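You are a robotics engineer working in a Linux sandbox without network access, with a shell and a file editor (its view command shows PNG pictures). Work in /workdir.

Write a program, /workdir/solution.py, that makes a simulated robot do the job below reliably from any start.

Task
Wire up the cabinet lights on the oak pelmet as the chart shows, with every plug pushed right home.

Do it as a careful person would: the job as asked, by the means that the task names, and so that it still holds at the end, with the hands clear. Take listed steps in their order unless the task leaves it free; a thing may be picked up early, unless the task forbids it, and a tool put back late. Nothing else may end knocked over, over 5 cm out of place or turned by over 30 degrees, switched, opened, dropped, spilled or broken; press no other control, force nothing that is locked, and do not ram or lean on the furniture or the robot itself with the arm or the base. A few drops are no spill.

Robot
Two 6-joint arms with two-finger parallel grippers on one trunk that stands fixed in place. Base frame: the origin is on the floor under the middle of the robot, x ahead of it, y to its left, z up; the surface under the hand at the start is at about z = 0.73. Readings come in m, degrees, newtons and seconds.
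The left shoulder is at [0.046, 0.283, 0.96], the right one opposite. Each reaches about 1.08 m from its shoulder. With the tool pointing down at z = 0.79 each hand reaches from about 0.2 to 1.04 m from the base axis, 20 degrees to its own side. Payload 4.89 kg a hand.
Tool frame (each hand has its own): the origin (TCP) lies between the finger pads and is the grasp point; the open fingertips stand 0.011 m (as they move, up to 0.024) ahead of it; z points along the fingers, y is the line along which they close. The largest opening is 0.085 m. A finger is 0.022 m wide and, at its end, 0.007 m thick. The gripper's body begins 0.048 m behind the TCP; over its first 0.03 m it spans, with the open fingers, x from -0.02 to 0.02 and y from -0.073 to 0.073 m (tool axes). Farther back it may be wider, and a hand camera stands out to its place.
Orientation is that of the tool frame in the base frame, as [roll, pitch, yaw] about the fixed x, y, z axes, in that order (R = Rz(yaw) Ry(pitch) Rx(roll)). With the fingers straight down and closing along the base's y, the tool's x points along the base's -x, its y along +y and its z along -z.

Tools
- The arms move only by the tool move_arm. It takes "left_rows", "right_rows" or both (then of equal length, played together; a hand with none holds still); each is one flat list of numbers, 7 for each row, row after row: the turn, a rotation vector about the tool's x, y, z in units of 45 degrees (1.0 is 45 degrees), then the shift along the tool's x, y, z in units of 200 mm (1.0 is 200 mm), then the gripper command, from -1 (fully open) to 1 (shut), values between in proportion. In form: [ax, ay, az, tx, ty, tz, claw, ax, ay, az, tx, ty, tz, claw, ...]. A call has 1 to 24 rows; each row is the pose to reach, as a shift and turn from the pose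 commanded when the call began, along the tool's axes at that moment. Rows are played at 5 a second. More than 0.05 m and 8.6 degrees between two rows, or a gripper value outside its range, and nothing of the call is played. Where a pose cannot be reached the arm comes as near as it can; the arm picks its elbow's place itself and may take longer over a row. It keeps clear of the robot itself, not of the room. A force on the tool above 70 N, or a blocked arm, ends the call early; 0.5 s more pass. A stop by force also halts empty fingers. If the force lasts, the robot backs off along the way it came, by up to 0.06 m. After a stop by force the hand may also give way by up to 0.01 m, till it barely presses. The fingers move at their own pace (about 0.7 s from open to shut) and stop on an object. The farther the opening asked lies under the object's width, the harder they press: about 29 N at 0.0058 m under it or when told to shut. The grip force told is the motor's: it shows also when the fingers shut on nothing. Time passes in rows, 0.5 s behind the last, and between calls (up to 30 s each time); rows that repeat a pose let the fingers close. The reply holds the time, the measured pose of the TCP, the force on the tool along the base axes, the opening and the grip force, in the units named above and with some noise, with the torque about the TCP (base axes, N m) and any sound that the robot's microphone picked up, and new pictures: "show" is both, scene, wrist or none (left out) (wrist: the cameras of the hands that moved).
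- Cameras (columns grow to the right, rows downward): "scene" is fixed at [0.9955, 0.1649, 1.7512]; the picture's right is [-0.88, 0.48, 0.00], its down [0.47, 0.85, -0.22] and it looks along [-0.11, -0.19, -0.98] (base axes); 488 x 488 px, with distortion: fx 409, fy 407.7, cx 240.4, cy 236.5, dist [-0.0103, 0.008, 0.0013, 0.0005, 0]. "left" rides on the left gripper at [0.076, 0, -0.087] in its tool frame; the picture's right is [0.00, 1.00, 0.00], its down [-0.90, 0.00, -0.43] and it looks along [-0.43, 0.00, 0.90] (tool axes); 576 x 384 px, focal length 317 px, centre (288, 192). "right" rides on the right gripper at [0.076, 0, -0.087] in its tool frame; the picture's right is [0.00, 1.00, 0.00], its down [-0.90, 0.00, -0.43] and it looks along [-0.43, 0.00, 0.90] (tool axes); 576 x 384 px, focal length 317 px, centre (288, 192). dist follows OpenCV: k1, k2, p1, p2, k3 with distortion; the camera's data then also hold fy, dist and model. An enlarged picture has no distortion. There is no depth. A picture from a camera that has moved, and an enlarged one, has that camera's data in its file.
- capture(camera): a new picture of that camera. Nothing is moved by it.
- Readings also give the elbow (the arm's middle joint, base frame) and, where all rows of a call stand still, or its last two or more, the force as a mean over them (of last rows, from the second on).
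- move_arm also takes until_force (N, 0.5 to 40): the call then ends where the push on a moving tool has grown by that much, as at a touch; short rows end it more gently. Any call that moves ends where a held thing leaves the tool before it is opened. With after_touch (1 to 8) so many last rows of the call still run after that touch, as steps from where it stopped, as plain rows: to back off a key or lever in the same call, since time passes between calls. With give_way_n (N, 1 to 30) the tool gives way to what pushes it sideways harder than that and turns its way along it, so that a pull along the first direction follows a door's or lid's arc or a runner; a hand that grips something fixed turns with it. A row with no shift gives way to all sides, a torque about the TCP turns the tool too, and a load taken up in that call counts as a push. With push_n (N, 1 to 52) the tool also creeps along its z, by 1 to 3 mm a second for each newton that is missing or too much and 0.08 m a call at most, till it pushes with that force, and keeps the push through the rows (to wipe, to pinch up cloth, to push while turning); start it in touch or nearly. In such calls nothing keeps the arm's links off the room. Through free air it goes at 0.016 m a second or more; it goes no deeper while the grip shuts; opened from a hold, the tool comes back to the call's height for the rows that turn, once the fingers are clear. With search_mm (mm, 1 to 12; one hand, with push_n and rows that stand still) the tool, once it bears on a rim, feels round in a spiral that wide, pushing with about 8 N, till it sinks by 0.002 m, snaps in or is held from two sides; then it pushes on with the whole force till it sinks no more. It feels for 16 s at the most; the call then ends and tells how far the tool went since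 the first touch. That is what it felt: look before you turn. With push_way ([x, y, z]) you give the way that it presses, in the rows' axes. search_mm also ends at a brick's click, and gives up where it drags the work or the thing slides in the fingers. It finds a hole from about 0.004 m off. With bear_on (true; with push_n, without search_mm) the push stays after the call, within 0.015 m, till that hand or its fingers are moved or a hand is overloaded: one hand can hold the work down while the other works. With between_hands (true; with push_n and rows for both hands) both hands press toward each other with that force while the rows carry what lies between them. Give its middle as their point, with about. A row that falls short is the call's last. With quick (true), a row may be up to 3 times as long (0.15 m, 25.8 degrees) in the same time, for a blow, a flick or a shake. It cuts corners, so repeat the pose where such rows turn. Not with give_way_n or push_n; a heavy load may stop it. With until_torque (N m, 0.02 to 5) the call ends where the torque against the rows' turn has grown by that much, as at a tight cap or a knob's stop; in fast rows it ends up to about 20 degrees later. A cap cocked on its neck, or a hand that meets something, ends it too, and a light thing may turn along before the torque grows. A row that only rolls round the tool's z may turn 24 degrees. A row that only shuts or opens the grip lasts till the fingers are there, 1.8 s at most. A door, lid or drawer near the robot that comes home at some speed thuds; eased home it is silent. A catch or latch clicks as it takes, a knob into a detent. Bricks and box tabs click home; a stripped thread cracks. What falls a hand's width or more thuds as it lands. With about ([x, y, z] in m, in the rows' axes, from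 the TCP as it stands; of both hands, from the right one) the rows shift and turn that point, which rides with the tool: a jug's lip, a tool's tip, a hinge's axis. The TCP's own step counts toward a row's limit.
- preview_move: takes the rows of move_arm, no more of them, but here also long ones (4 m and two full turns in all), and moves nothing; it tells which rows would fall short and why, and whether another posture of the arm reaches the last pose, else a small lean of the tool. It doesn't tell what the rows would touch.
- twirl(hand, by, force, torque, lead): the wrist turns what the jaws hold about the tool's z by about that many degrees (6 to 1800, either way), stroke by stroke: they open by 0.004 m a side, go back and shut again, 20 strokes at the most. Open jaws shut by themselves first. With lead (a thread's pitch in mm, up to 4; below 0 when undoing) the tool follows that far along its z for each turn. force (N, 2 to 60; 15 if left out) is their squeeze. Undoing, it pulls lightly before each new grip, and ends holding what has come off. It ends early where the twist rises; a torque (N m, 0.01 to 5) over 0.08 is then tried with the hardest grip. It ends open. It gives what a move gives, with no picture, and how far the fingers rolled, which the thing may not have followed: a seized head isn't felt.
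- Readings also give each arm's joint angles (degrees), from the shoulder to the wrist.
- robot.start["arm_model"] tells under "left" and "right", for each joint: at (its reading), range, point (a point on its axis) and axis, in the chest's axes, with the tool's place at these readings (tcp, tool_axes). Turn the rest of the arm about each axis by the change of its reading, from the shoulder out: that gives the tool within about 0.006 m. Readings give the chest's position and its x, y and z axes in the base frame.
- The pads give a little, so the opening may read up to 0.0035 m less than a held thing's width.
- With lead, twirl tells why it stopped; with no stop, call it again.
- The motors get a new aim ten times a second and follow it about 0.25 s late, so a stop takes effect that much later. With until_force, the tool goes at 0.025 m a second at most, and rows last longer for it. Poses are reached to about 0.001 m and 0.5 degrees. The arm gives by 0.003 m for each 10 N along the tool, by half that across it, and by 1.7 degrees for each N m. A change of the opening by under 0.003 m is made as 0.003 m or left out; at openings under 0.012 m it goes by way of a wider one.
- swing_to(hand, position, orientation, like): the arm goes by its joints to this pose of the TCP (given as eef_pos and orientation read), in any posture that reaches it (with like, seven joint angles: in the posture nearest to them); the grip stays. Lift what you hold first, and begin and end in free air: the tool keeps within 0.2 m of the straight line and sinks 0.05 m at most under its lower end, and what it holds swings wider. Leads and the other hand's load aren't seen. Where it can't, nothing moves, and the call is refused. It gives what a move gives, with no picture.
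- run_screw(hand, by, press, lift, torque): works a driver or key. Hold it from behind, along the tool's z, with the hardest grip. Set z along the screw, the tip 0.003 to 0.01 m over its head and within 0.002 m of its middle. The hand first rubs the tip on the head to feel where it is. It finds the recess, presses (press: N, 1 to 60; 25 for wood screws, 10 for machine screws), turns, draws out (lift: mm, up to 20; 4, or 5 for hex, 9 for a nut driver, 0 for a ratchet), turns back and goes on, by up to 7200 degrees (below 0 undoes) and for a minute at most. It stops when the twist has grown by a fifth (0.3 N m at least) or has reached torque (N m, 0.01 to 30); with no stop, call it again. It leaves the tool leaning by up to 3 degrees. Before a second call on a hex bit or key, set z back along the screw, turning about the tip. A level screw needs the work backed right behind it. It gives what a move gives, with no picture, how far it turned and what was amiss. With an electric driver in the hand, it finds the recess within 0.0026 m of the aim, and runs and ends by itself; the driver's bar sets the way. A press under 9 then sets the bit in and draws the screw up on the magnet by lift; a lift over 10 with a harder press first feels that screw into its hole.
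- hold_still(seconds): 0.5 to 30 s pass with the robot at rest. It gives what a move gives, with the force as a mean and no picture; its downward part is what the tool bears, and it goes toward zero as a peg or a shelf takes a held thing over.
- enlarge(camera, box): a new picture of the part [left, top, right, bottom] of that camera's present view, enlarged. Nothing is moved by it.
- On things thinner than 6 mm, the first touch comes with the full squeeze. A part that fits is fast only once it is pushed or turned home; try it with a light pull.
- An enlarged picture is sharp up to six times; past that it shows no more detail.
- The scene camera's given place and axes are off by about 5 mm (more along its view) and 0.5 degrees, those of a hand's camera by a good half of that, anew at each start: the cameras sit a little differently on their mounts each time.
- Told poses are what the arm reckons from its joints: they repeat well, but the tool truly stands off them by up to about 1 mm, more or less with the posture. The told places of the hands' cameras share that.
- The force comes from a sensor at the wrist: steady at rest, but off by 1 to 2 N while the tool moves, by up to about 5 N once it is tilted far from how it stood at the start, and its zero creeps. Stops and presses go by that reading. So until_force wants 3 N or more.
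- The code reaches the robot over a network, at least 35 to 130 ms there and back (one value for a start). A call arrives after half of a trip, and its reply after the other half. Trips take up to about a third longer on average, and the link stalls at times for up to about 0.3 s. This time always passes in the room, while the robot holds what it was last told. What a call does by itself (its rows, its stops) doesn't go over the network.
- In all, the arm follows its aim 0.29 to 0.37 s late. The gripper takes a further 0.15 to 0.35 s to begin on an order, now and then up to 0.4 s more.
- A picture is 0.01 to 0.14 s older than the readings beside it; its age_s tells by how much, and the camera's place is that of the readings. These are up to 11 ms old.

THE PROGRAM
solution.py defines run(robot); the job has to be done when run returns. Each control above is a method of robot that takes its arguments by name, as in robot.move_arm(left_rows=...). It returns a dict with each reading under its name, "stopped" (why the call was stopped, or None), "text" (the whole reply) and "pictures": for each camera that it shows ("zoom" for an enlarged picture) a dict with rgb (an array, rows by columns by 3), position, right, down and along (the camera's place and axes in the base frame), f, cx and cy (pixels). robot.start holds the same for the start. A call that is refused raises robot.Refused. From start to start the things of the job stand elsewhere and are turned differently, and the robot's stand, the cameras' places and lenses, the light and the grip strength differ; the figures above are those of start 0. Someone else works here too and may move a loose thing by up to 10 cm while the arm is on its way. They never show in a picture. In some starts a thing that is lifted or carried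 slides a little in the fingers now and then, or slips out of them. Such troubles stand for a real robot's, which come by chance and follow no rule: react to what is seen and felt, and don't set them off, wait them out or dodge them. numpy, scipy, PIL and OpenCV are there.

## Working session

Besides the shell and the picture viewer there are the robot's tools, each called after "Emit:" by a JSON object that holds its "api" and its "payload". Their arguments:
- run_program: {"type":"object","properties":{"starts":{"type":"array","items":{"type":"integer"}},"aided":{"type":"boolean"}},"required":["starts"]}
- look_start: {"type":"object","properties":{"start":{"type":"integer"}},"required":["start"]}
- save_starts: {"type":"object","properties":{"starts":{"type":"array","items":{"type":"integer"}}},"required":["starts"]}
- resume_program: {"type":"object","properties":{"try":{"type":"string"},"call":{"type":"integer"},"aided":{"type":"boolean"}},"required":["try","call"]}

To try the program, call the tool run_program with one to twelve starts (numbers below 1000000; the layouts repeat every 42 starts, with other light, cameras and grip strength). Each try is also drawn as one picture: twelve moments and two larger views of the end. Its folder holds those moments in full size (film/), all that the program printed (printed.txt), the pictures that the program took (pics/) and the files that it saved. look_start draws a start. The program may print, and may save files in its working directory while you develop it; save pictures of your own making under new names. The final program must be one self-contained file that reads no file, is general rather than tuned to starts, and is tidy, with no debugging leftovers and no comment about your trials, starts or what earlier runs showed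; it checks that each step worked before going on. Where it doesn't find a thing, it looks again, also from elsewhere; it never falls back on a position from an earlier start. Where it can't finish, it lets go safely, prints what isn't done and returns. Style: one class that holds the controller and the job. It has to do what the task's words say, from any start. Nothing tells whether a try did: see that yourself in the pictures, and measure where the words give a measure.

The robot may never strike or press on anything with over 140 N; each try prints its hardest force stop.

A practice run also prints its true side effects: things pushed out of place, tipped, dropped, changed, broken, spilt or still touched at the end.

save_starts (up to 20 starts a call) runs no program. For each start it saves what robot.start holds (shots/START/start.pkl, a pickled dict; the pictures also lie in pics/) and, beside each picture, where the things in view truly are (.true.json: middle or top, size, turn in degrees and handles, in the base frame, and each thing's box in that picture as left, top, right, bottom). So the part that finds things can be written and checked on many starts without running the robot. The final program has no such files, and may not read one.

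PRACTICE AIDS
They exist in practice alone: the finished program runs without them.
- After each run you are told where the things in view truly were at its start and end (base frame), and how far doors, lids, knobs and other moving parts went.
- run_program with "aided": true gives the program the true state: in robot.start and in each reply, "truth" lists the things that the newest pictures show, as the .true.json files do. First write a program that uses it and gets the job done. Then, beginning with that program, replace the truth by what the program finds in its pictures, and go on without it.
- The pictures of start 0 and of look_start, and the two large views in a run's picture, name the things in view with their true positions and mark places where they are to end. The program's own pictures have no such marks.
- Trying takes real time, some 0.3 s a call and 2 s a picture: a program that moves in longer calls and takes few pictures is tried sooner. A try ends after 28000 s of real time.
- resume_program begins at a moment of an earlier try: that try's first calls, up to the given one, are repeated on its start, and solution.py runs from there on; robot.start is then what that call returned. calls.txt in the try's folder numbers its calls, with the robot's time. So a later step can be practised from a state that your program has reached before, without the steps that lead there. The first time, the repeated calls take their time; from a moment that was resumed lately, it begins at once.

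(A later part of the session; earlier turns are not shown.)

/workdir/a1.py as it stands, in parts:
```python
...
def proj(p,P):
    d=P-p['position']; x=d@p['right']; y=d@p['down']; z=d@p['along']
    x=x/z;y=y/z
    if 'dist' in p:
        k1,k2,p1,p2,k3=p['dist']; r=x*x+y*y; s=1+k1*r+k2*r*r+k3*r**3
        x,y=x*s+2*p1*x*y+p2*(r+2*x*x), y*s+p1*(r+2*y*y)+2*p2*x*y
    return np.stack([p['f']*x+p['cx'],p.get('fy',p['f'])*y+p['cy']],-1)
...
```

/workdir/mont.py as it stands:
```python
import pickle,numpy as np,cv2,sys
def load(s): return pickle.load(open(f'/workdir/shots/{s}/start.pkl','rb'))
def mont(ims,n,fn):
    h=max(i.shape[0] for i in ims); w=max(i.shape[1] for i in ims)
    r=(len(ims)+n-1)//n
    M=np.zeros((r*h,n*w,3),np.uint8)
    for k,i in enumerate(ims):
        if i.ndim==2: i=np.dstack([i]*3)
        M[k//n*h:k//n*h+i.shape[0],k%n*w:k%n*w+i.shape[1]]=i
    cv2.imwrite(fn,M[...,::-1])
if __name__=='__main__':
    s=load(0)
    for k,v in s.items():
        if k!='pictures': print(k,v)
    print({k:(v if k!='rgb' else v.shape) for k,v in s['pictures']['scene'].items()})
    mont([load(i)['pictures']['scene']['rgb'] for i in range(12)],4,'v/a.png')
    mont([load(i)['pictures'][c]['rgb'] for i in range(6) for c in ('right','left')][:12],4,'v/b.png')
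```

```bash
cd /workdir; python3 -c "
from mont import *
import json
L=list(range(32,43))+[59,73]
mont([cv2.resize(load(i)['pictures']['scene']['rgb'],None,fx=.7,fy=.7,interpolation=cv2.INTER_AREA) for i in L],5,'v/a.png')
for i in L+[0,17,31]:
    T=json.load(open(f'shots/{i}/pics/000_scene.true.json'))['things']
    pl=np.array([t['centre'] for t in T if 'plug' in t['name']]); print(i,pl.min(0),pl.max(0),load(i)['pictures']['scene']['position'].round(2))
"
```

```text
32 [ 0.601 -0.076  0.736] [0.856 0.165 0.736] [ 0.94 -0.03  1.76]
33 [ 0.609 -0.387  0.736] [0.821 0.065 0.736] [ 1.05 -0.1   1.73]
34 [ 0.613 -0.336  0.736] [0.794 0.183 0.736] [1.06 0.02 1.74]
35 [ 0.612 -0.214  0.736] [0.808 0.233 0.736] [ 1.06 -0.04  1.74]
36 [ 0.472 -0.156  0.736] [0.679 0.215 0.736] [0.14 0.03 2.05]
37 [ 0.622 -0.256  0.736] [0.828 0.104 0.736] [1.05 0.14 2.08]
38 [ 0.592 -0.271  0.736] [0.817 0.145 0.736] [ 0.9  -0.03  1.78]
39 [ 0.643 -0.19   0.736] [0.822 0.246 0.736] [1.05 0.17 1.75]
40 [ 0.611 -0.2    0.736] [0.777 0.123 0.736] [0.93 0.13 1.76]
41 [ 0.626 -0.265  0.736] [0.798 0.261 0.736] [ 1.03 -0.14  1.73]
42 [ 0.718 -0.233  0.736] [0.906 0.122 0.736] [ 1.04 -0.03  1.76]
59 [ 0.5   -0.204  0.736] [0.697 0.316 0.736] [0.38 0.16 1.76]
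73 [ 0.506 -0.182  0.736] [0.699 0.287 0.736] [0.36 0.02 1.77]
0 [ 0.718 -0.233  0.736] [0.906 0.122 0.736] [1.   0.16 1.75]
17 [ 0.5   -0.204  0.736] [0.697 0.316 0.736] [-0.13  1.01  1.08]
31 [ 0.506 -0.182  0.736] [0.699 0.287 0.736] [ 0.31 -0.    1.75]
```

View /workdir/v/a.png

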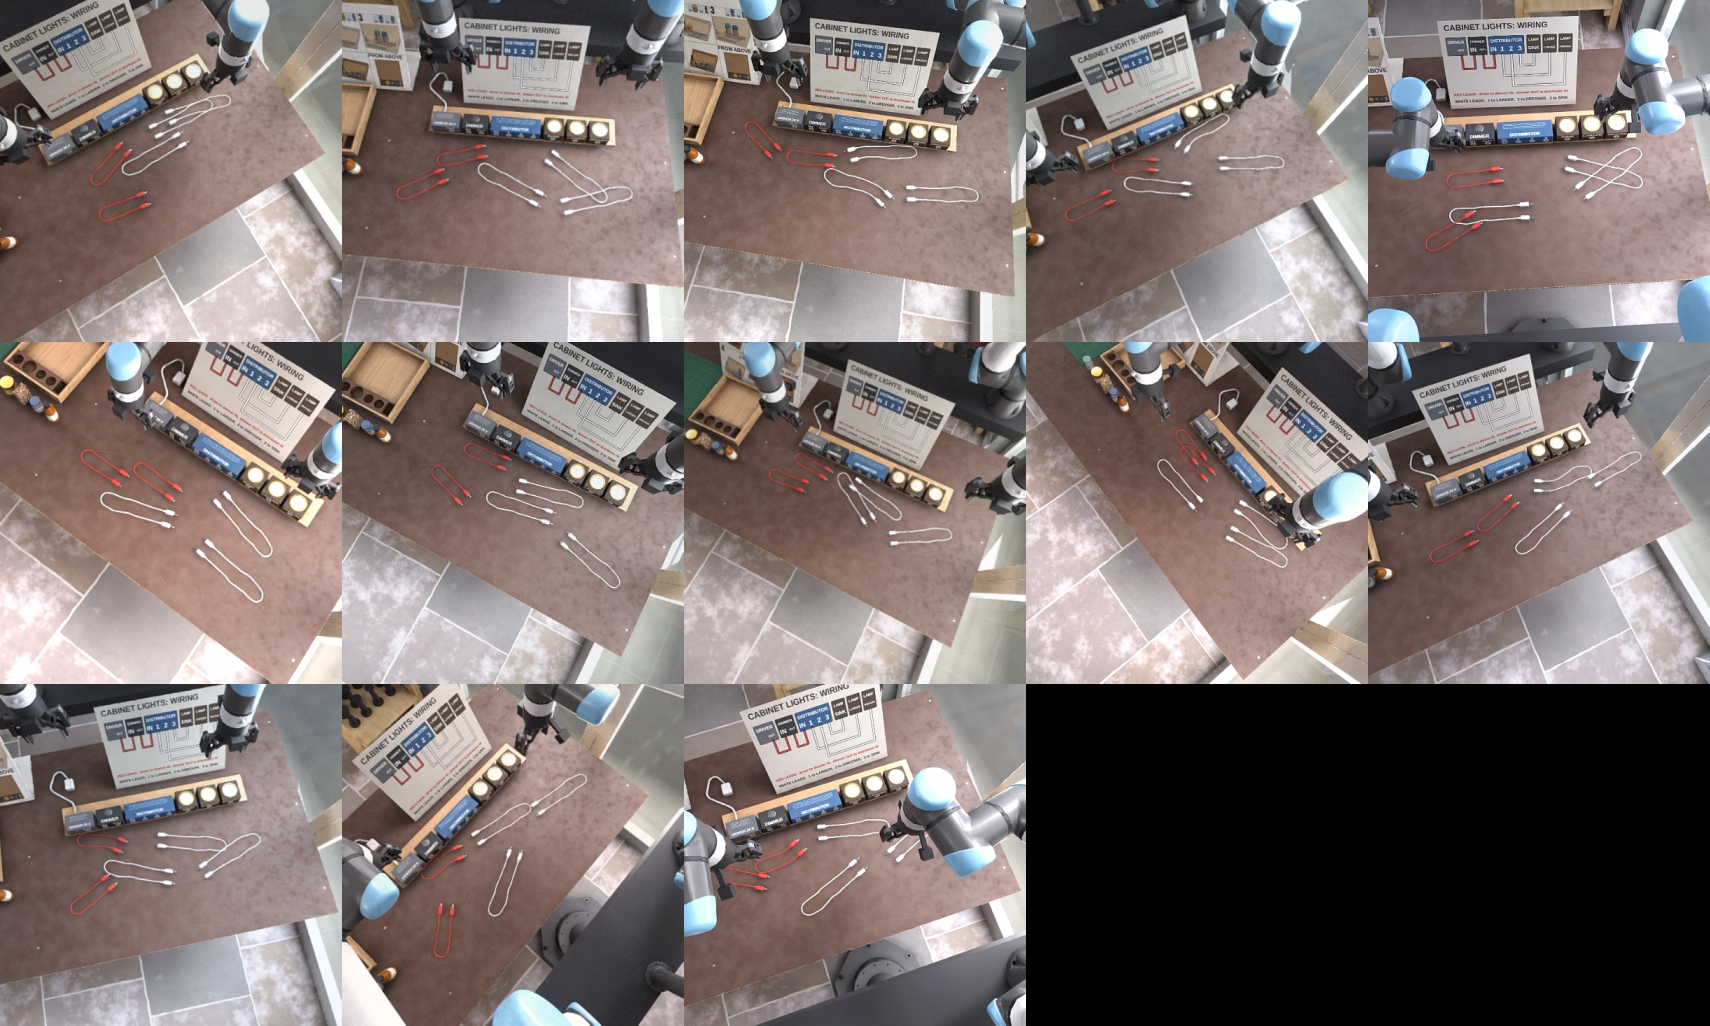

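```bash
cd /workdir; cat > base.py <<'E'
import pickle, time
import numpy as np, cv2
from scipy.spatial.transform import Rotation as Rot

def down(yaw, pitch=0.0, roll=0.0):
    return Rot.from_euler('xyz',[180,0,yaw],degrees=True).as_matrix() @ Rot.from_euler('yx',[pitch,roll],degrees=True).as_matrix()

class B:
    def __init__(s, robot):
        s.r=robot; s.st=robot.start; s.claw={'left':-1.,'right':-1.}; s.log=[]
    def pose(s,h):
        return np.array(s.st[h+'_eef_pos']), Rot.from_euler('xyz',s.st[h+'_orientation'],degrees=True).as_matrix()
    def play(s,h,poses,base=None,**kw):
        while poses:
            p0,R0=base or s.pose(h); rows=[]
            for p,R in poses[:24]:
                rows+=list(Rot.from_matrix(R0.T@R).as_rotvec(degrees=True)/45)+list(R0.T@(p-p0)/.2)+[s.claw[h]]
            base=poses[:24][-1]; poses=poses[24:]
            t=time.time()
            s.st=s.r.move_arm(**{h+'_rows':[float(x) for x in rows]},**kw)
            print('mv',h,s.st['time'],round(time.time()-t,1),s.st['stopped'],s.st[h+'_eef_pos'],s.st[h+'_orientation'],s.st[h+'_force'],s.st[h+'_opening'],s.st[h+'_finger_force'])
            if s.st['stopped']: break
        return s.st
    def go(s,h,p,R=None,step=.04,turn=8,**kw):
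        p0,R0=s.pose(h); p=np.array(p,float); R=R0 if R is None else R
        w=Rot.from_matrix(R0.T@R).as_rotvec()
        n=int(max(np.linalg.norm(p-p0)/step,np.degrees(np.linalg.norm(w))/turn))+1
        return s.play(h,[(p0+(p-p0)*k/n,R0@Rot.from_rotvec(w*k/n).as_matrix()) for k in range(1,n+1)],**kw)
    def grip(s,h,w):
        s.claw[h]=1-2*w/.085
        return s.play(h,[s.pose(h)]*2)
    def pic(s,c,box=None,tag=''):
        t=time.time()
        r=s.r.enlarge(camera=c,box=box) if box else s.r.capture(camera=c)
        p=dict(list(r['pictures'].values())[0]); p['tag']=tag; p['cam']=c; p['box']=box
        p['st']={k:v for k,v in s.st.items() if k not in('pictures','text')}; p['truth']=r.get('truth')
        print('pic',len(s.log),c,tag,p['rgb'].shape,p['f'],p['cx'],p['cy'],round(time.time()-t,1))
        s.log.append(p); s.last=r
        return p
    def save(s): pickle.dump(s.log,open('log.pkl','wb'))
E
cat > e1.py <<'E'
def run(robot):
    b=B(robot)
    try:
        b.go('left',[.75,.12,.90],down(90))
        b.pic('left'); print(b.last['text'], list(b.last.keys()))
        b.go('left',[.70,.12,.83],down(0))
        b.pic('left')
        b.go('left',[.70,-.03,.83],down(0))
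        b.pic('left')
        b.pic('left',[192,200,384,328]); print(b.last['text'], list(b.last.keys()))
        b.pic('left',[0,0,576,384])
        b.pic('left',[100,0,484,384])
        b.pic('scene',[200,150,330,280])
        b.go('right',[.5,-.5,1.08])
        b.go('left',[.70,-.22,.83],down(0))
        b.pic('left')
        b.go('left',[.80,-.18,.80],down(70))
        b.pic('left')
        b.go('left',[.753,-.174,.77],down(62))
        b.pic('left',[192,170,384,298])
        b.go('left',[.865,-.006,.77],down(70))
        b.pic('left',[192,170,384,298])
        print(b.st['text'])
    finally: b.save()
E
cat base.py e1.py > solution.py
```

```text
(no output)
```

Emit:
{"api": "run_program", "payload": {"starts": [0], "aided": true}}

```text
start 0: the program ran to its end; ended at 19 s after 19 calls; force stops 0; side effects: none; picture: runs/004_start0/film.png
truly, at the start (base frame, m): red supply lead middle [0.905, -0.305, 0.733]; red supply plug middle [0.879, -0.213, 0.736], turned 126.0 degrees; red supply plug middle [0.842, -0.233, 0.736], turned 105.0 degrees; red supply lead middle [0.699, -0.248, 0.733]; red supply plug middle [0.753, -0.174, 0.736], turned 74.0 degrees; red supply plug middle [0.718, -0.152, 0.736], turned -77.0 degrees; white lamp lead middle [0.837, -0.136, 0.732]; white lamp plug middle [0.904, -0.019, 0.736], turned 68.0 degrees; white lamp plug middle [0.865, -0.006, 0.736], turned 72.0 degrees; white lamp lead middle [0.838, 0.239, 0.734]; white lamp plug middle [0.906, 0.122, 0.736], turned 149.0 degrees; white lamp plug middle [0.868, 0.11, 0.736], turned -68.0 degrees; white lamp lead middle [0.785, 0.114, 0.734]; white lamp plug middle [0.769, -0.019, 0.736], turned -28.0 degrees; white lamp plug middle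 [0.728, -0.009, 0.736], turned 2.0 degrees; wiring chart middle [0.42, 0.072, 0.863], turned 90.0 degrees
truly, at the end (base frame, m): red supply lead middle [0.905, -0.305, 0.733]; red supply plug middle [0.879, -0.213, 0.736], turned 126.0 degrees; red supply plug middle [0.842, -0.233, 0.736], turned 105.0 degrees; red supply lead middle [0.699, -0.248, 0.733]; red supply plug middle [0.753, -0.174, 0.736], turned 74.0 degrees; red supply plug middle [0.718, -0.152, 0.736], turned -77.0 degrees; white lamp lead middle [0.837, -0.136, 0.732]; white lamp plug middle [0.904, -0.019, 0.736], turned 68.0 degrees; white lamp plug middle [0.865, -0.006, 0.736], turned 72.0 degrees; white lamp lead middle [0.838, 0.239, 0.734]; white lamp plug middle [0.906, 0.122, 0.736], turned 149.0 degrees; white lamp plug middle [0.868, 0.11, 0.736], turned -68.0 degrees; white lamp lead middle [0.785, 0.114, 0.734]; white lamp plug middle [0.769, -0.019, 0.736], turned -28.0 degrees; care leaflet middle [0.396, -0.66, 0.863], turned 90.0 degrees; wiring chart middle [0.458, 0.123, 0.863], turned 90.0 degrees
1198, 0.8293] [179.8, -0.1, -0.2] [-0.2, 0.4, 0.4] 0.0851 0.1
pic 1 left  (384, 576, 3) 316.6 288.0 192.0 0.7
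mv left 8.6 1.3 None [0.7004, -0.0292, 0.8299] [-180.0, 0.0, 0.0] [-0.1, 0.7, 0.1] 0.0851 0.1
pic 2 left  (384, 576, 3) 316.6 288.0 192.0 0.4
pic 3 left  (384, 576, 3) 949.9 288.0 -24.0 0.3
3.00 times; it has an f, cx and cy of its own ['stopped', 'text', '3.00 times; it has an f, cx and cy of its own', 'truth', 'pictures']
pic 4 left  (384, 576, 3) 316.6 288.0 192.0 0.4
pic 5 left  (384, 576, 3) 316.6 288.0 192.0 0.4
pic 6 scene  (488, 488, 3) 1528.4 152.0 324.7 0.5
mv right 11.2 1.3 None [0.4999, -0.5001, 1.0799] [179.9, 0.2, 179.9] [-0.4, 0.7, 0.1] 0.0851 0.1
mv left 12.8 1.0 None [0.6996, -0.22, 0.8289] [-179.8, 0.0, -0.1] [-0.5, 0.8, 0.0] 0.0851 0.1
pic 7 left  (384, 576, 3) 316.6 288.0 192.0 0.7
mv left 14.3 1.0 stopped in row 5 (left hand): the arm was blocked (upper arm on something outside); the commanded pose is now the measured one [0.7282, -0.2104, 0.8335] [179.3, -0.7, 18.6] [-0.3, 0.3, 0.0] 0.0851 0.0
pic 8 left  (384, 576, 3) 316.6 288.0 192.0 0.5
mv left 16.2 1.4 None [0.7525, -0.1739, 0.7711] [-179.9, -0.1, 62.3] [-0.4, 0.4, 0.5] 0.0851 0.1
pic 9 left  (384, 576, 3) 949.9 288.0 66.0 0.5
mv left 19.1 2.1 stopped in row 6 (left hand): the arm was blocked (upper arm on something outside); the commanded pose is now the measured one [0.855, -0.0203, 0.7915] [179.2, 0.3, 69.0] [0.1, 0.9, 0.0] 0.0851 0.1
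pic 10 left  (384, 576, 3) 949.9 288.0 66.0 0.8
time: 19.1
left_eef_pos: [0.855, -0.0203, 0.7915]
left_orientation: [179.2, 0.3, 69.0]
left_force: [0.1, 0.9, 0.0]
left_wrist_torque: [-0.13, 0.01, 0.0]
left_opening: 0.0851
left_finger_force: 0.1
left_joint angles: [20.4, 73.0, 0.0, 24.6, 98.4, 89.7, -90.6]
left_elbow: [0.4388, 0.272, 1.084]
right_eef_pos: [0.5, -0.5, 1.0799]
right_orientation: [-179.9, 0.0, 179.9]
right_force: [-0.1, -0.1, 0.4]
right_wrist_torque: [0.01, -0.01, 0.0]
right_opening: 0.0851
right_finger_force: 0.0
right_joint angles: [-27.7, -8.3, 0.0, 106.9, 98.7, 90.1, -27.6]
right_elbow: [0.009, -0.385, 1.381]
left joints allow a turn about the tool's z of: [80.0, -260.0]
the left upper arm leant on something, up to 80 N
chest position: [-0.0, -0.0, 0.9599]
chest axes: [[1.0, 0.0, 0.0001], [0.0, 1.0, -0.0001], [-0.0001, 0.0001, 1.0]]
hardest press of base, trunk or arm so far: 76 N
stops so far: 2
stopped in row 6 (left hand): the arm was blocked (upper arm on something outside); the commanded pose is now the measured one
```

```bash
cd /workdir; ls runs/004_start0 runs/004_start0/film; head -c 1500 runs/004_start0/printed.txt; python3 -c "
from mont import *
L=pickle.load(open('runs/004_start0/log.pkl','rb'))
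mont([L[i]['rgb'] for i in (0,1,2,3,7,8,9,10)],3,'v/a.png')
"
```

```text
runs/004_start0:
calls.txt
film
film.png
log.pkl
pics
printed.txt
solution.py

runs/004_start0/film:
00_0s.png
01_0s.png
02_6s.png
03_6s.png
04_6s.png
05_13s.png
06_13s.png
07_19s.png
08_19s.png
09_19s.png
10_19s.png
11_19s.png
mv left 3.1 1.7 None [0.7497, 0.1203, 0.9005] [-179.8, -0.1, 90.2] [-0.8, 0.5, 0.6] 0.0851 0.0
pic 0 left  (384, 576, 3) 316.6 288.0 192.0 0.5
taken ['stopped', 'text', 'taken', 'truth', 'pictures']
mv left 6.2 1.9 None [0.7007, 0.1198, 0.8293] [179.8, -0.1, -0.2] [-0.2, 0.4, 0.4] 0.0851 0.1
pic 1 left  (384, 576, 3) 316.6 288.0 192.0 0.7
mv left 8.6 1.3 None [0.7004, -0.0292, 0.8299] [-180.0, 0.0, 0.0] [-0.1, 0.7, 0.1] 0.0851 0.1
pic 2 left  (384, 576, 3) 316.6 288.0 192.0 0.4
pic 3 left  (384, 576, 3) 949.9 288.0 -24.0 0.3
3.00 times; it has an f, cx and cy of its own ['stopped', 'text', '3.00 times; it has an f, cx and cy of its own', 'truth', 'pictures']
pic 4 left  (384, 576, 3) 316.6 288.0 192.0 0.4
pic 5 left  (384, 576, 3) 316.6 288.0 192.0 0.4
pic 6 scene  (488, 488, 3) 1528.4 152.0 324.7 0.5
mv right 11.2 1.3 None [0.4999, -0.5001, 1.0799] [179.9, 0.2, 179.9] [-0.4, 0.7, 0.1] 0.0851 0.1
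mv left 12.8 1.0 None [0.6996, -0.22, 0.8289] [-179.8, 0.0, -0.1] [-0.5, 0.8, 0.0] 0.0851 0.1
pic 7 left  (384, 576, 3) 316.6 288.0 192.0 0.7
mv left 14.3 1.0 stopped in row 5 (left hand): the arm was blocked (upper arm on something outside); the commanded pose is now the measured one [0.7282, -0.2104, 0.8335] [179.3, -0.7, 18.6] [-0.3, 0.3, 0.0] 0.0851 0.0
pic 8 left  (384, 576, 3) 316.6 288.0 192.0 0.5
mv left 16.2 1.4 None [0.7525, -0.1739, 0.7711] [-179.9, -0.1, 62.3] [-0.4, 0.4, 0.5] 0.0851 0.1
pic 9 left  (384, 576, 3) 949.9 288.0 66.0 0.5
mv left 19.1 2.1 stopped in row 6 (lef
```

View /workdir/v/a.png

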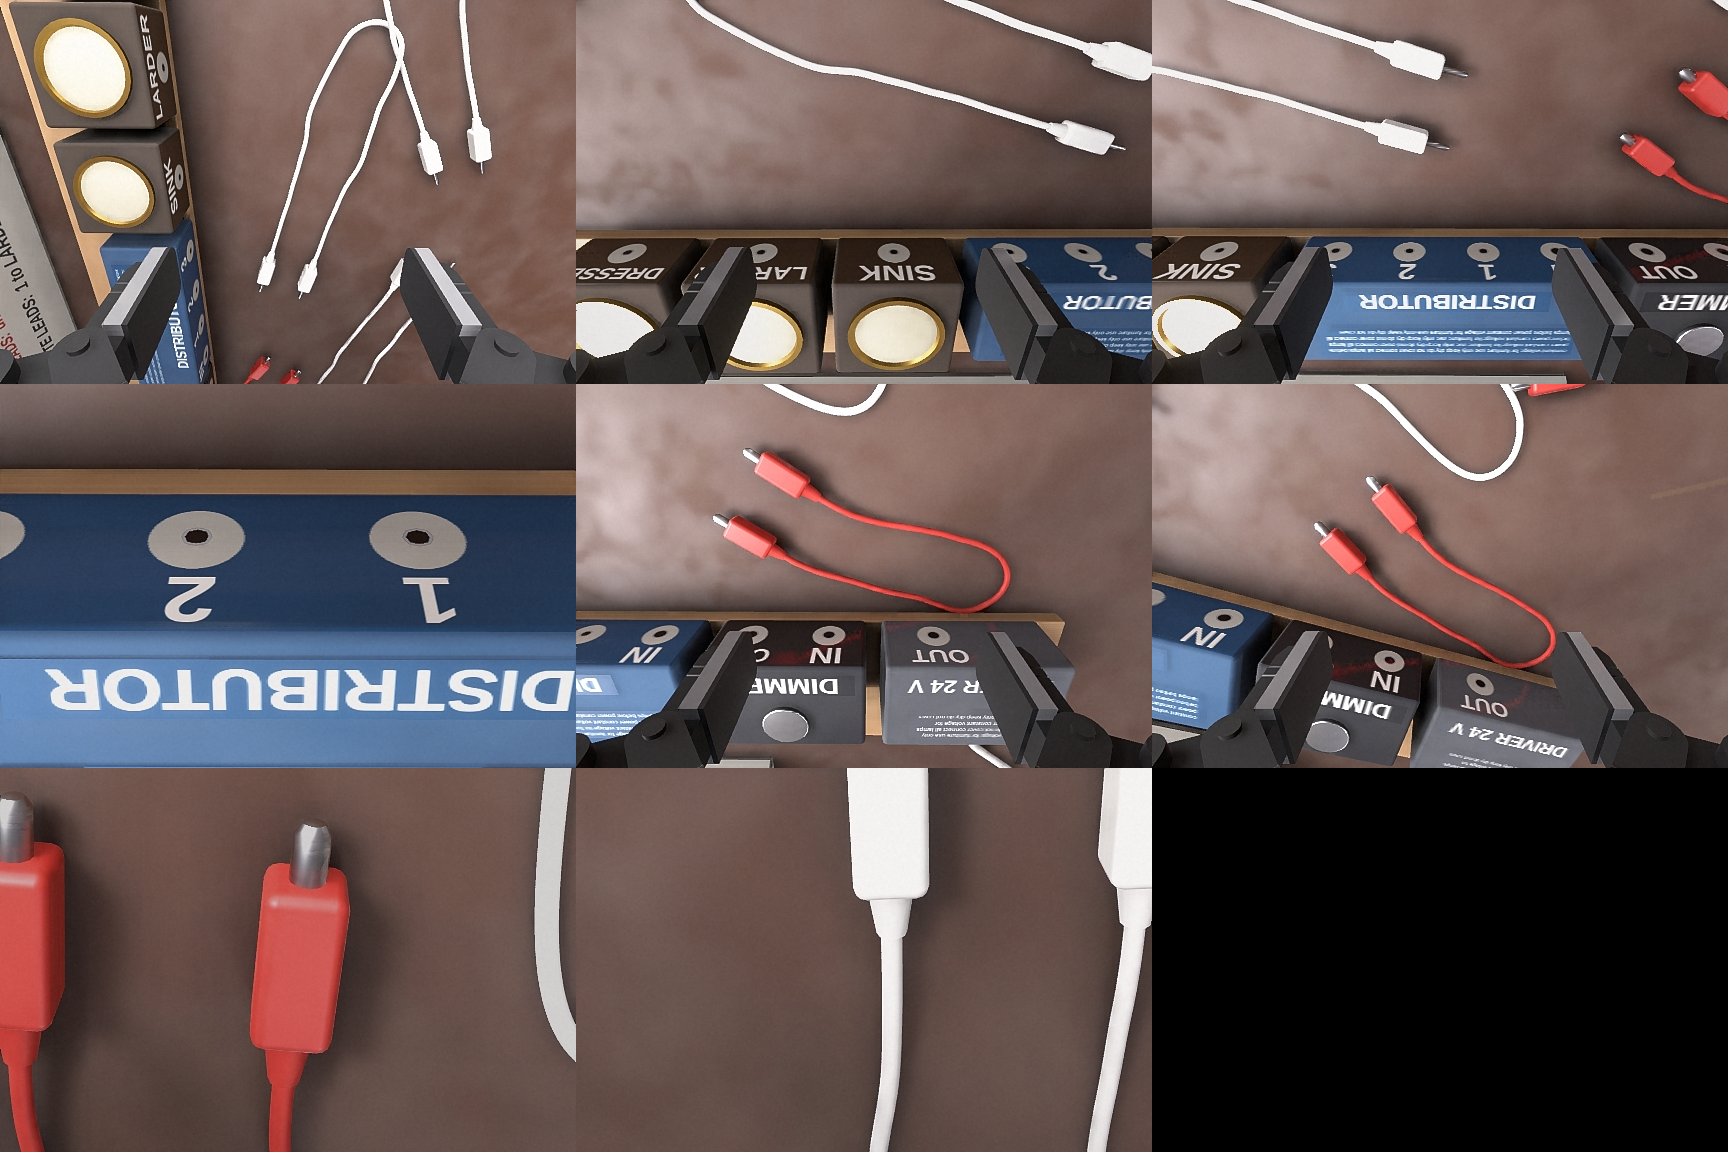

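View /workdir/runs/004_start0/film.png

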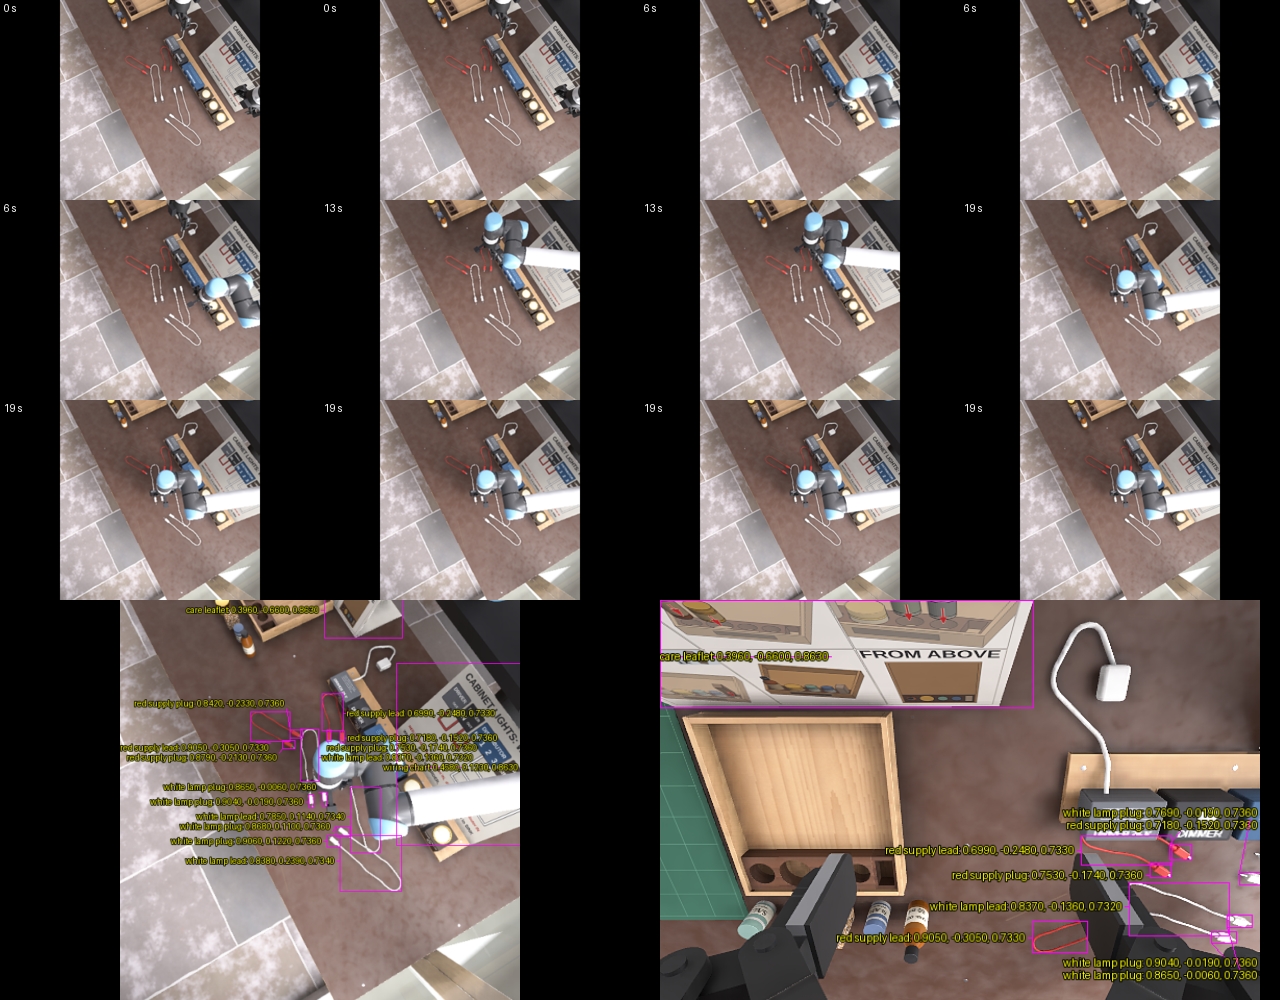

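```bash
cd /workdir; cat > a2.py <<'E'
from a1 import *
ims=[]
for i in (9,8,21):
    s=load(i); T=json.load(open(f'shots/{i}/pics/000_scene.true.json'))['things']
    c=[t for t in T if 'chart' in t['name']][0]; p=s['pictures']['scene']
    a=np.radians(c['yaw']); u=np.array([np.cos(a),np.sin(a),0]); n=np.array([u[1],-u[0],0]); C=np.array(c['centre']); C[2]=.73
    im=cv2.resize(p['rgb'],None,fx=2,fy=2)
    for sg in (-1,1):
        for d,z in ((.0965,0),(0,.265),(-.0965,0)):
            q=proj(p,C+sg*.21*u+d*n+[0,0,z])*2
            cv2.circle(im,tuple(int(x) for x in q),3,(0,255,0),-1)
    ims.append(im[:450,100:750])
mont(ims,3,'v/a.png')
for i in range(42):
    T=json.load(open(f'shots/{i}/pics/000_scene.true.json'))['things']
    out=[]
    for k,t in enumerate(T):
        if 'lead' in t['name']:
            r=lambda P:min(np.hypot(P[0]-.06,P[1]-.42),np.hypot(P[0]-.06,P[1]+.42))
            a=[r(T[k+1]['centre']),r(T[k+2]['centre'])]
            if max(a)>.86: out.append((t['name'][0],np.round(a,3).tolist(),round(min(r(c) for c in t['corners']),3).item()))
    if out: print(i,out)
E
python3 a2.py
```

```text
0 [('w', [0.934, 0.905], 0.754), ('w', [0.897, 0.865], 0.739)]
4 [('r', [0.954, 0.912], 0.903), ('w', [0.908, 0.867], 0.862)]
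6 [('r', [0.886, 0.844], 0.847)]
7 [('w', [0.926, 0.895], 0.9)]
14 [('r', [0.87, 0.829], 0.805)]
20 [('w', [0.918, 0.876], 0.879), ('w', [0.917, 0.875], 0.873)]
21 [('w', [0.89, 0.849], 0.818)]
24 [('r', [0.876, 0.84], 0.774), ('w', [0.896, 0.869], 0.886)]
32 [('r', [0.867, 0.831], 0.761)]
```

View /workdir/v/a.png

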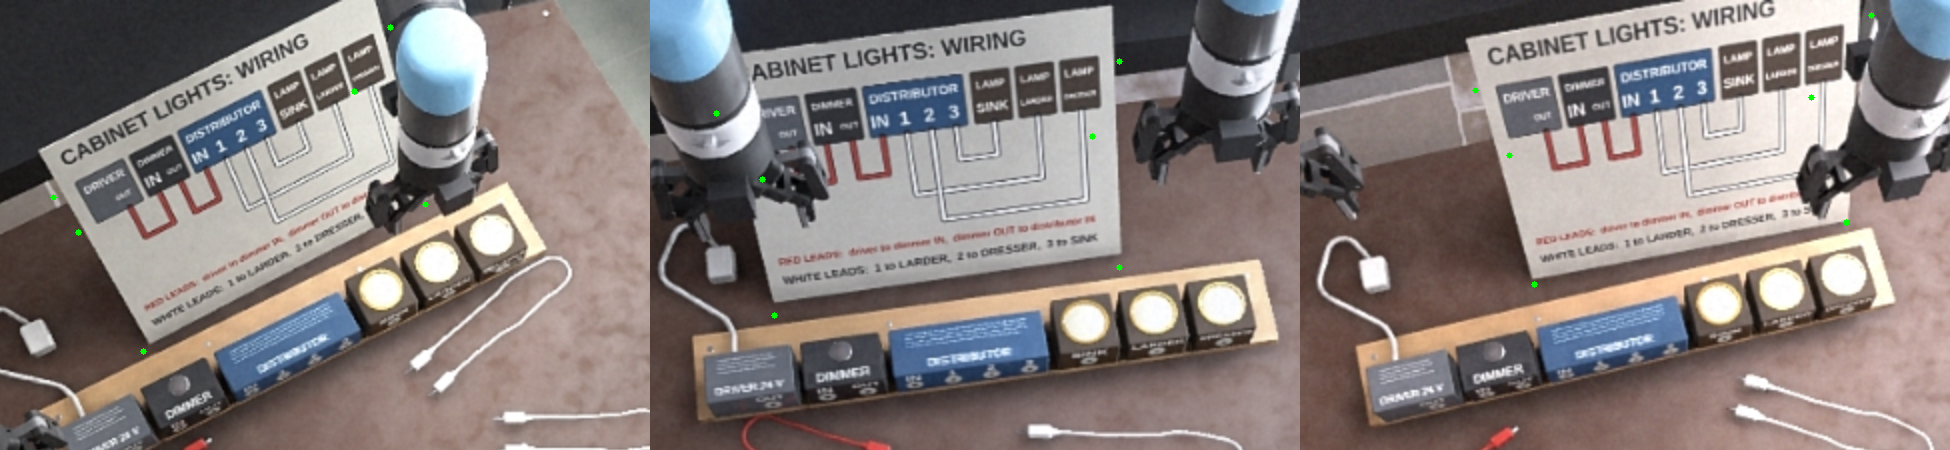

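```bash
cd /workdir; cat > kin.py <<'E'
import numpy as np
from scipy.spatial.transform import Rotation as Rot
UP=np.array([0,0,1.])
def unit(v): return v/np.linalg.norm(v,axis=-1,keepdims=True)
class Arm:
    def __init__(s,start,hand):
        m=start['arm_model'][hand]; P=np.array(m['point'])+start['chest position']; A=np.array(m['axis'])
        s.side=-A[0][2]
        n=unit(A[1]); flat=lambda v:np.linalg.norm(v-n*(v@n))
        s.base=P[0]; s.upper_off=(P[1]-P[0])@n; s.fore_off=(P[3]-P[0])@n; s.wrist_off=(P[5]-P[0])@n
        s.upper=flat(P[3]-P[1]); s.fore=flat(P[4]-P[3]); s.wrist=flat((P[6]-P[5])*[1,1,0])
        s.tool=P[5][2]-(m['tcp'][2]+start['chest position'][2]); s.range=np.array(m['range'])
    def ik(s,p,R):
        W=p-s.tool*R[:,2]; d=W-s.base
        pan=np.arctan2(d[1],d[0])-np.arcsin(s.wrist_off/np.hypot(d[0],d[1]))
        e=np.array([np.cos(pan),np.sin(pan),0]); n=np.array([-e[1],e[0],0])
        a=unit(np.cross(R[:,2],n)); w=W-s.wrist*a
        r,h=(w-s.base)@e,w[2]-s.base[2]; D=np.hypot(r,h)
        c=(D*D-s.upper**2-s.fore**2)/(2*s.upper*s.fore)
        if abs(c)>1: return None
        q3=np.arccos(c); el=np.arctan2(h,r)+np.arctan2(s.fore*np.sin(q3),s.upper+s.fore*c)
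        E=s.base+s.upper*(np.cos(el)*e+np.sin(el)*UP)
        q6=s.side*np.arctan2(-a@R[:,1],-a@R[:,0])
        q4=np.pi/2-el+q3+np.arctan2(a[2],a@e)
        q=np.degrees([-s.side*pan,np.pi/2-el,0,q3,q4,np.arccos(-s.side*R[:,2]@n),q6])
        return q,(s.base+s.upper_off*n,E+s.upper_off*n),(E+s.fore_off*n,w+(s.fore_off-s.wrist_off)*n),(w,W)
E
cat > a3.py <<'E'
from a1 import *
from kin import *
def ray(p,u,v): return p['along']+p['right']*(u-p['cx'])/p['f']+p['down']*(v-p['cy'])/p.get('fy',p['f'])
for i,pts in ((8,[(281,3.5,.995),(111.5,150.5,.73),(285.5,126,.73)]),(9,[(69,73,.995),(124.5,171,.73)]),(21,[(133,19,.995),(167.5,139,.73)])):
    p=load(i)['pictures']['scene']; T=json.load(open(f'shots/{i}/pics/000_scene.true.json'))['things']
    c=[t for t in T if 'chart' in t['name']][0]
    for u,v,z in pts:
        d=ray(p,u,v); print(i,c['yaw'],(p['position']+d*(z-p['position'][2])/d[2]-c['centre']).round(3))
s=load(0); A={h:Arm(s,h) for h in ('left','right')}; print(vars(A['left'])); print(vars(A['right']))
L=pickle.load(open('runs/004_start0/log.pkl','rb'))
for k in (0,1,7,8,9,10):
  for h in ('left','right')[:1+(k==10)]:
    st=L[k]['st']; R=Rot.from_euler('xyz',st[h+'_orientation'],degrees=True).as_matrix()
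    r=A[h].ik(np.array(st[h+'_eef_pos']),R)
    if r is None: print(k,None,st[h+'_joint angles']); continue
    q,up,fo,wr=r
    t=np.linspace(0,1,200)[:,None]; P=up[0]+(up[1]-up[0])*t
    print(k,q.round(1),st[h+'_joint angles'],np.hypot(P[:,0]-.335,P[:,2]-.995).min().round(3),[t['centre'] for t in (st.get('truth') or [])+(L[k]['truth'] or []) if 'chart' in t['name']])
E
python3 a3.py
```

```text
8 90.0 [-0.069  0.214  0.132]
8 90.0 [ 0.078 -0.21  -0.133]
8 90.0 [ 0.075  0.216 -0.133]
9 92.0 [-0.055 -0.199  0.132]
9 92.0 [ 0.095 -0.195 -0.133]
21 88.0 [-0.068 -0.207  0.132]
21 88.0 [ 0.08  -0.211 -0.133]
{'side': np.float64(1.0), 'base': array([0.06  , 0.4199, 0.9599]), 'upper_off': np.float64(-0.13798180454832243), 'fore_off': np.float64(-0.007034582033101678), 'wrist_off': np.float64(-0.13402734399854244), 'upper': np.float64(0.42498539376730254), 'fore': np.float64(0.39196665529737645), 'wrist': np.float64(0.09999129961661624), 'tool': np.float64(0.24209999999999987), 'range': array([[-170.,  170.],
       [ -95.,  112.],
       [   0.,    0.],
       [   2.,  164.],
       [ -66.,  273.],
       [-170.,  170.],
       [-175.,  175.]])}
{'side': np.float64(-1.0), 'base': array([ 0.06  , -0.4201,  0.9599]), 'upper_off': np.float64(0.1380262655184223), 'fore_off': np.float64(0.007040018116197025), 'wrist_off': np.float64(0.1340047351165708), 'upper': np.float64(0.425024379290745), 'fore': np.float64(0.3920129059588291), 'wrist': np.float64(0.10005675795783266), 'tool': np.float64(0.242), 'range': array([[-170.,  170.],
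       [ -95.,  112.],
       [   0.,    0.],
       [   2.,  164.],
       [ -66.,  273.],
       [-170.,  170.],
       [-175.,  175.]])}
0 [ 13.2  40.3   0.   70.7 110.8  90.1 -76.6] [13.2, 40.3, 0.0, 70.8, 110.9, 90.1, -76.6] 0.214 [[0.42, 0.072, 0.863], [0.42, 0.072, 0.863]]
1 [  14.1   39.2    0.    84.7  124.    89.8 -166.1] [14.1, 39.1, 0.0, 84.7, 124.1, 89.8, -166.1] 0.22 [[0.42, 0.072, 0.863], [0.42, 0.072, 0.863]]
7 [  36.5   71.9    0.    21.1   92.9   90.2 -143.6] [36.5, 71.9, 0.0, 21.1, 92.9, 90.2, -143.5] 0.102 []
8 [  35.    76.4    0.    11.6   89.    90.1 -126.4] [35.0, 76.4, 0.0, 11.5, 88.9, 90.1, -126.5] 0.067 []
9 [ 32.2  76.6   0.   19.9  96.5  90.1 -85.5] [32.2, 76.8, 0.0, 19.6, 96.2, 90.1, -85.5] 0.06 []
10 [ 20.4  73.1   0.   24.4  98.3  89.7 -90.6] [20.4, 73.0, 0.0, 24.6, 98.4, 89.7, -90.6] 0.066 []
10 [-27.7  -8.3   0.  106.9  98.7  90.1 -27.6] [-27.7, -8.3, 0.0, 106.9, 98.7, 90.1, -27.6] 0.214 []
```

```bash
cd /workdir; cat > a4.py <<'E'
from a1 import *
def ortho(p,z,x0,x1,y0,y1,res):
    X,Y=np.meshgrid(np.arange(x0,x1,res),np.arange(y0,y1,res),indexing='ij')
    q=proj(p,np.stack([X,Y,X*0+z],-1)).astype(np.float32)
    return cv2.remap(p['rgb'],q[...,0],q[...,1],cv2.INTER_LINEAR)
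if __name__=='__main__':
  out={}
  for i in list(range(42))+[59]:
    im=ortho(load(i)['pictures']['scene'],.785,.4,1.,-.5,.5,.002).astype(float)
    m=((im[...,2]>im[...,0]*1.35+8)&(im[...,2]<200)).astype(np.uint8)
    m=cv2.morphologyEx(m,cv2.MORPH_CLOSE,np.ones((5,5)))
    for c in cv2.findContours(m,0,1)[0]:
        (a,b),(w,h),t=cv2.minAreaRect(c)
        if 65<max(w,h)<90 and 20<min(w,h)<40: out[i]=(round(.4+b*.002,3),round(-.5+a*.002,3),round((t+45)%90-45,1),round(max(w,h)*2),round(min(w,h)*2))
  print(out); pickle.dump(out,open('dist.pkl','wb'))
E
python3 a4.py
```

```text
{3: (0.543, -0.095, 0.0, 178, 66), 6: (0.588, -0.029, 0.0, 178, 60), 13: (0.55, -0.036, 0.0, 176, 68), 16: (0.54, -0.031, 0.0, 178, 72), 27: (0.541, -0.035, 0.0, 178, 66), 31: (0.938, -0.387, 43.5, 151, 66), 36: (0.881, 0.42, 43.2, 137, 59), 37: (0.528, -0.039, 0.0, 178, 68), 39: (0.602, 0.015, 0.0, 178, 68), 59: (0.729, 0.44, 33.4, 140, 60)}
```

```bash
cd /workdir; python3 -c "
import json
for t in json.load(open('shots/3/pics/000_scene.true.json'))['things']: print(t['name'],t['centre'],t.get('corners',''))"
sed -i 's/for k in range(1,n+1)\],\*\*kw)/for k in list(range(1,n+1))+[n]*rest],**kw)/; s/def go(s,h,p,R=None,step=.04,turn=8,/def go(s,h,p,R=None,step=.04,turn=8,rest=2,/' base.py
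cat > e2.py <<'E'
def run(robot):
    b=B(robot)
    try:
        b.go('left',[.72,.2,1.12],down(180,25))
        b.go('right',[.72,-.3,1.12],down(180,25))
        b.pic('left',tag='survey'); b.pic('right',tag='survey')
        b.go('left',[.6,.45,1.1],down(180))
        h='right'
        for p,R in [([.62,-.15,.88],down(180)),([.60,-.15,.88],down(130)),([.60,-.15,.88],down(80)),([.66,-.15,.90],down(180,-25)),([.60,-.15,.88],down(230)),([.60,-.15,.88],down(280)),([.60,-.15,.88],down(330)),([.64,-.10,.84],down(350,-25)),([.64,-.0,.84],down(350,-25)),([.64,.1,.84],down(350,-25)),([.64,-.2,.84],down(350,-25)),([.64,-.3,.84],down(340,-25))]:
            b.go(h,p,R); b.pic(h,tag='cal'); b.pic(h,[144,48,432,240],tag='cal2')
    finally: b.save()
E
cat base.py e2.py > solution.py
```

```text
red supply lead [0.624, -0.463, 0.733] [[0.667, -0.401, 0.736], [0.628, -0.388, 0.736], [0.588, -0.51, 0.732], [0.618, -0.522, 0.732]]
red supply plug [0.674, -0.382, 0.736] 
red supply plug [0.635, -0.368, 0.736] 
red supply lead [0.629, -0.286, 0.733] [[0.652, -0.34, 0.732], [0.638, -0.211, 0.736], [0.596, -0.218, 0.736], [0.62, -0.345, 0.732]]
red supply plug [0.634, -0.19, 0.736] 
red supply plug [0.593, -0.197, 0.736] 
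white lamp lead [0.73, -0.095, 0.732] [[0.798, -0.005, 0.736], [0.76, 0.013, 0.736], [0.673, -0.171, 0.732], [0.704, -0.183, 0.732]]
white lamp plug [0.808, 0.015, 0.736] 
white lamp plug [0.77, 0.034, 0.736] 
white lamp lead [0.813, 0.236, 0.732] [[0.879, 0.311, 0.732], [0.852, 0.323, 0.732], [0.736, 0.155, 0.736], [0.771, 0.133, 0.736]]
white lamp plug [0.759, 0.113, 0.736] 
white lamp plug [0.724, 0.136, 0.736] 
white lamp lead [0.67, 0.132, 0.732] [[0.696, 0.023, 0.736], [0.685, 0.227, 0.732], [0.652, 0.225, 0.732], [0.654, 0.021, 0.736]]
white lamp plug [0.697, 0.0, 0.736] 
white lamp plug [0.655, -0.002, 0.736] 
oak oil bottle [0.737, -0.623, 0.783] 
```

Emit:
{"api": "run_program", "payload": {"starts": [3], "aided": true}}

```text
start 3: the program ran to its end; ended at 39 s after 41 calls; force stops 0; side effects: none; picture: runs/005_start3/film.png
truly, at the start (base frame, m): red supply lead middle [0.624, -0.463, 0.733]; red supply plug middle [0.674, -0.382, 0.736], turned 81.0 degrees; red supply plug middle [0.635, -0.368, 0.736], turned -104.0 degrees; red supply lead middle [0.629, -0.286, 0.733]; red supply plug middle [0.634, -0.19, 0.736], turned 110.0 degrees; red supply plug middle [0.593, -0.197, 0.736], turned 84.0 degrees; white lamp lead middle [0.73, -0.095, 0.732]; white lamp plug middle [0.808, 0.015, 0.736], turned 73.0 degrees; white lamp plug middle [0.77, 0.034, 0.736], turned 63.0 degrees; white lamp lead middle [0.813, 0.236, 0.732]; white lamp plug middle [0.759, 0.113, 0.736], turned 63.0 degrees; white lamp plug middle [0.724, 0.136, 0.736], turned 59.0 degrees; white lamp lead middle [0.67, 0.132, 0.732]; white lamp plug middle [0.697, 0.0, 0.736], turned 99.0 degrees; white lamp plug middle [0.655, -0.002, 0.736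], turned 94.0 degrees; oak oil bottle middle [0.737, -0.623, 0.783], turned 90.0 degrees
truly, at the end (base frame, m): red supply lead middle [0.624, -0.463, 0.733]; red supply plug middle [0.674, -0.382, 0.736], turned 81.0 degrees; red supply plug middle [0.635, -0.368, 0.736], turned -104.0 degrees; red supply lead middle [0.629, -0.286, 0.733]; red supply plug middle [0.634, -0.19, 0.736], turned 110.0 degrees; red supply plug middle [0.593, -0.197, 0.736], turned 84.0 degrees; white lamp lead middle [0.73, -0.095, 0.732]; white lamp plug middle [0.808, 0.015, 0.736], turned 73.0 degrees; white lamp plug middle [0.77, 0.034, 0.736], turned 63.0 degrees; white lamp lead middle [0.813, 0.236, 0.732]; white lamp plug middle [0.759, 0.113, 0.736], turned 63.0 degrees; white lamp plug middle [0.724, 0.136, 0.736], turned 59.0 degrees; white lamp lead middle [0.67, 0.132, 0.732]; white lamp plug middle [0.697, 0.0, 0.736], turned 99.0 degrees; white lamp plug middle [0.655, -0.002, 0.736], turned 94.0 degrees; oak oil bottle middle [0.737, -0.623, 0.783], turned 90.0 degrees
1.0999] [-180.0, 0.3, -180.0] [0.5, 0.8, 0.5] 0.0853 0.1
mv right 9.5 1.9 None [0.6207, -0.1499, 0.88] [-180.0, 0.1, -180.0] [0.5, -0.1, 0.5] 0.0853 0.1
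pic 2 right cal (384, 576, 3) 316.6 288.0 192.0 0.6
pic 3 right cal2 (384, 576, 3) 633.3 288.0 288.0 0.5
mv right 12.2 1.5 None [0.6002, -0.1506, 0.8798] [180.0, 0.1, 129.8] [0.1, 0.2, 0.0] 0.0853 0.1
pic 4 right cal (384, 576, 3) 316.6 288.0 192.0 0.8
pic 5 right cal2 (384, 576, 3) 633.3 288.0 288.0 0.5
mv right 15.0 1.4 None [0.5998, -0.1496, 0.88] [-180.0, 0.1, 80.0] [0.0, -0.2, 0.3] 0.0853 0.0
pic 6 right cal (384, 576, 3) 316.6 288.0 192.0 0.5
pic 7 right cal2 (384, 576, 3) 633.3 288.0 288.0 0.4
mv right 18.9 2.2 None [0.6593, -0.1503, 0.9001] [180.0, 25.1, 180.0] [0.8, 0.2, -0.2] 0.0853 0.0
pic 8 right cal (384, 576, 3) 316.6 288.0 192.0 0.9
pic 9 right cal2 (384, 576, 3) 633.3 288.0 288.0 0.4
mv right 21.8 1.6 None [0.6003, -0.1496, 0.8805] [179.9, 0.2, -129.9] [0.9, -0.4, 0.1] 0.0853 0.0
pic 10 right cal (384, 576, 3) 316.6 288.0 192.0 0.5
pic 11 right cal2 (384, 576, 3) 633.3 288.0 288.0 0.4
mv right 24.6 1.5 None [0.6003, -0.1501, 0.8799] [179.9, -0.1, -80.1] [0.2, 0.0, 0.3] 0.0853 0.0
pic 12 right cal (384, 576, 3) 316.6 288.0 192.0 0.8
pic 13 right cal2 (384, 576, 3) 633.3 288.0 288.0 0.5
mv right 27.3 1.5 None [0.6003, -0.1502, 0.8798] [179.8, 0.3, -29.8] [0.1, 0.2, -0.3] 0.0853 0.0
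pic 14 right cal (384, 576, 3) 316.6 288.0 192.0 0.5
pic 15 right cal2 (384, 576, 3) 633.3 288.0 288.0 0.4
mv right 29.5 1.1 None [0.6396, -0.0998, 0.8401] [-179.8, 24.9, -10.0] [-0.1, -0.4, 0.6] 0.0853 0.0
pic 16 right cal (384, 576, 3) 316.6 288.0 192.0 0.6
pic 17 right cal2 (384, 576, 3) 633.3 288.0 288.0 0.6
mv right 31.5 1.0 None [0.6398, -0.0001, 0.8395] [179.8, 24.8, -10.1] [0.0, -0.2, 0.9] 0.0853 0.0
pic 18 right cal (384, 576, 3) 316.6 288.0 192.0 0.5
pic 19 right cal2 (384, 576, 3) 633.3 288.0 288.0 0.5
mv right 33.4 1.0 None [0.6397, 0.0998, 0.8405] [-179.8, 25.1, -9.8] [0.2, -0.5, 0.3] 0.0853 0.1
pic 20 right cal (384, 576, 3) 316.6 288.0 192.0 0.5
pic 21 right cal2 (384, 576, 3) 633.3 288.0 288.0 0.4
mv right 36.4 1.6 None [0.6398, -0.2005, 0.8405] [179.9, 25.2, -10.0] [0.7, 0.3, 0.3] 0.0853 0.1
pic 22 right cal (384, 576, 3) 316.6 288.0 192.0 0.7
pic 23 right cal2 (384, 576, 3) 633.3 288.0 288.0 0.4
mv right 38.4 1.0 None [0.6403, -0.2996, 0.8402] [180.0, 24.9, -20.0] [-0.4, 0.4, 0.0] 0.0853 0.1
pic 24 right cal (384, 576, 3) 316.6 288.0 192.0 0.5
pic 25 right cal2 (384, 576, 3) 633.3 288.0 288.0 0.4
```

```bash
cd /workdir; python3 -c "
from mont import *
L=pickle.load(open('runs/005_start3/log.pkl','rb'))
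mont([cv2.resize(L[i]['rgb'],None,fx=.8,fy=.8,interpolation=cv2.INTER_AREA) for i in (0,1,2,6,8,14,16,20,24)],3,'v/a.png')
"
```

```text
(no output)
```

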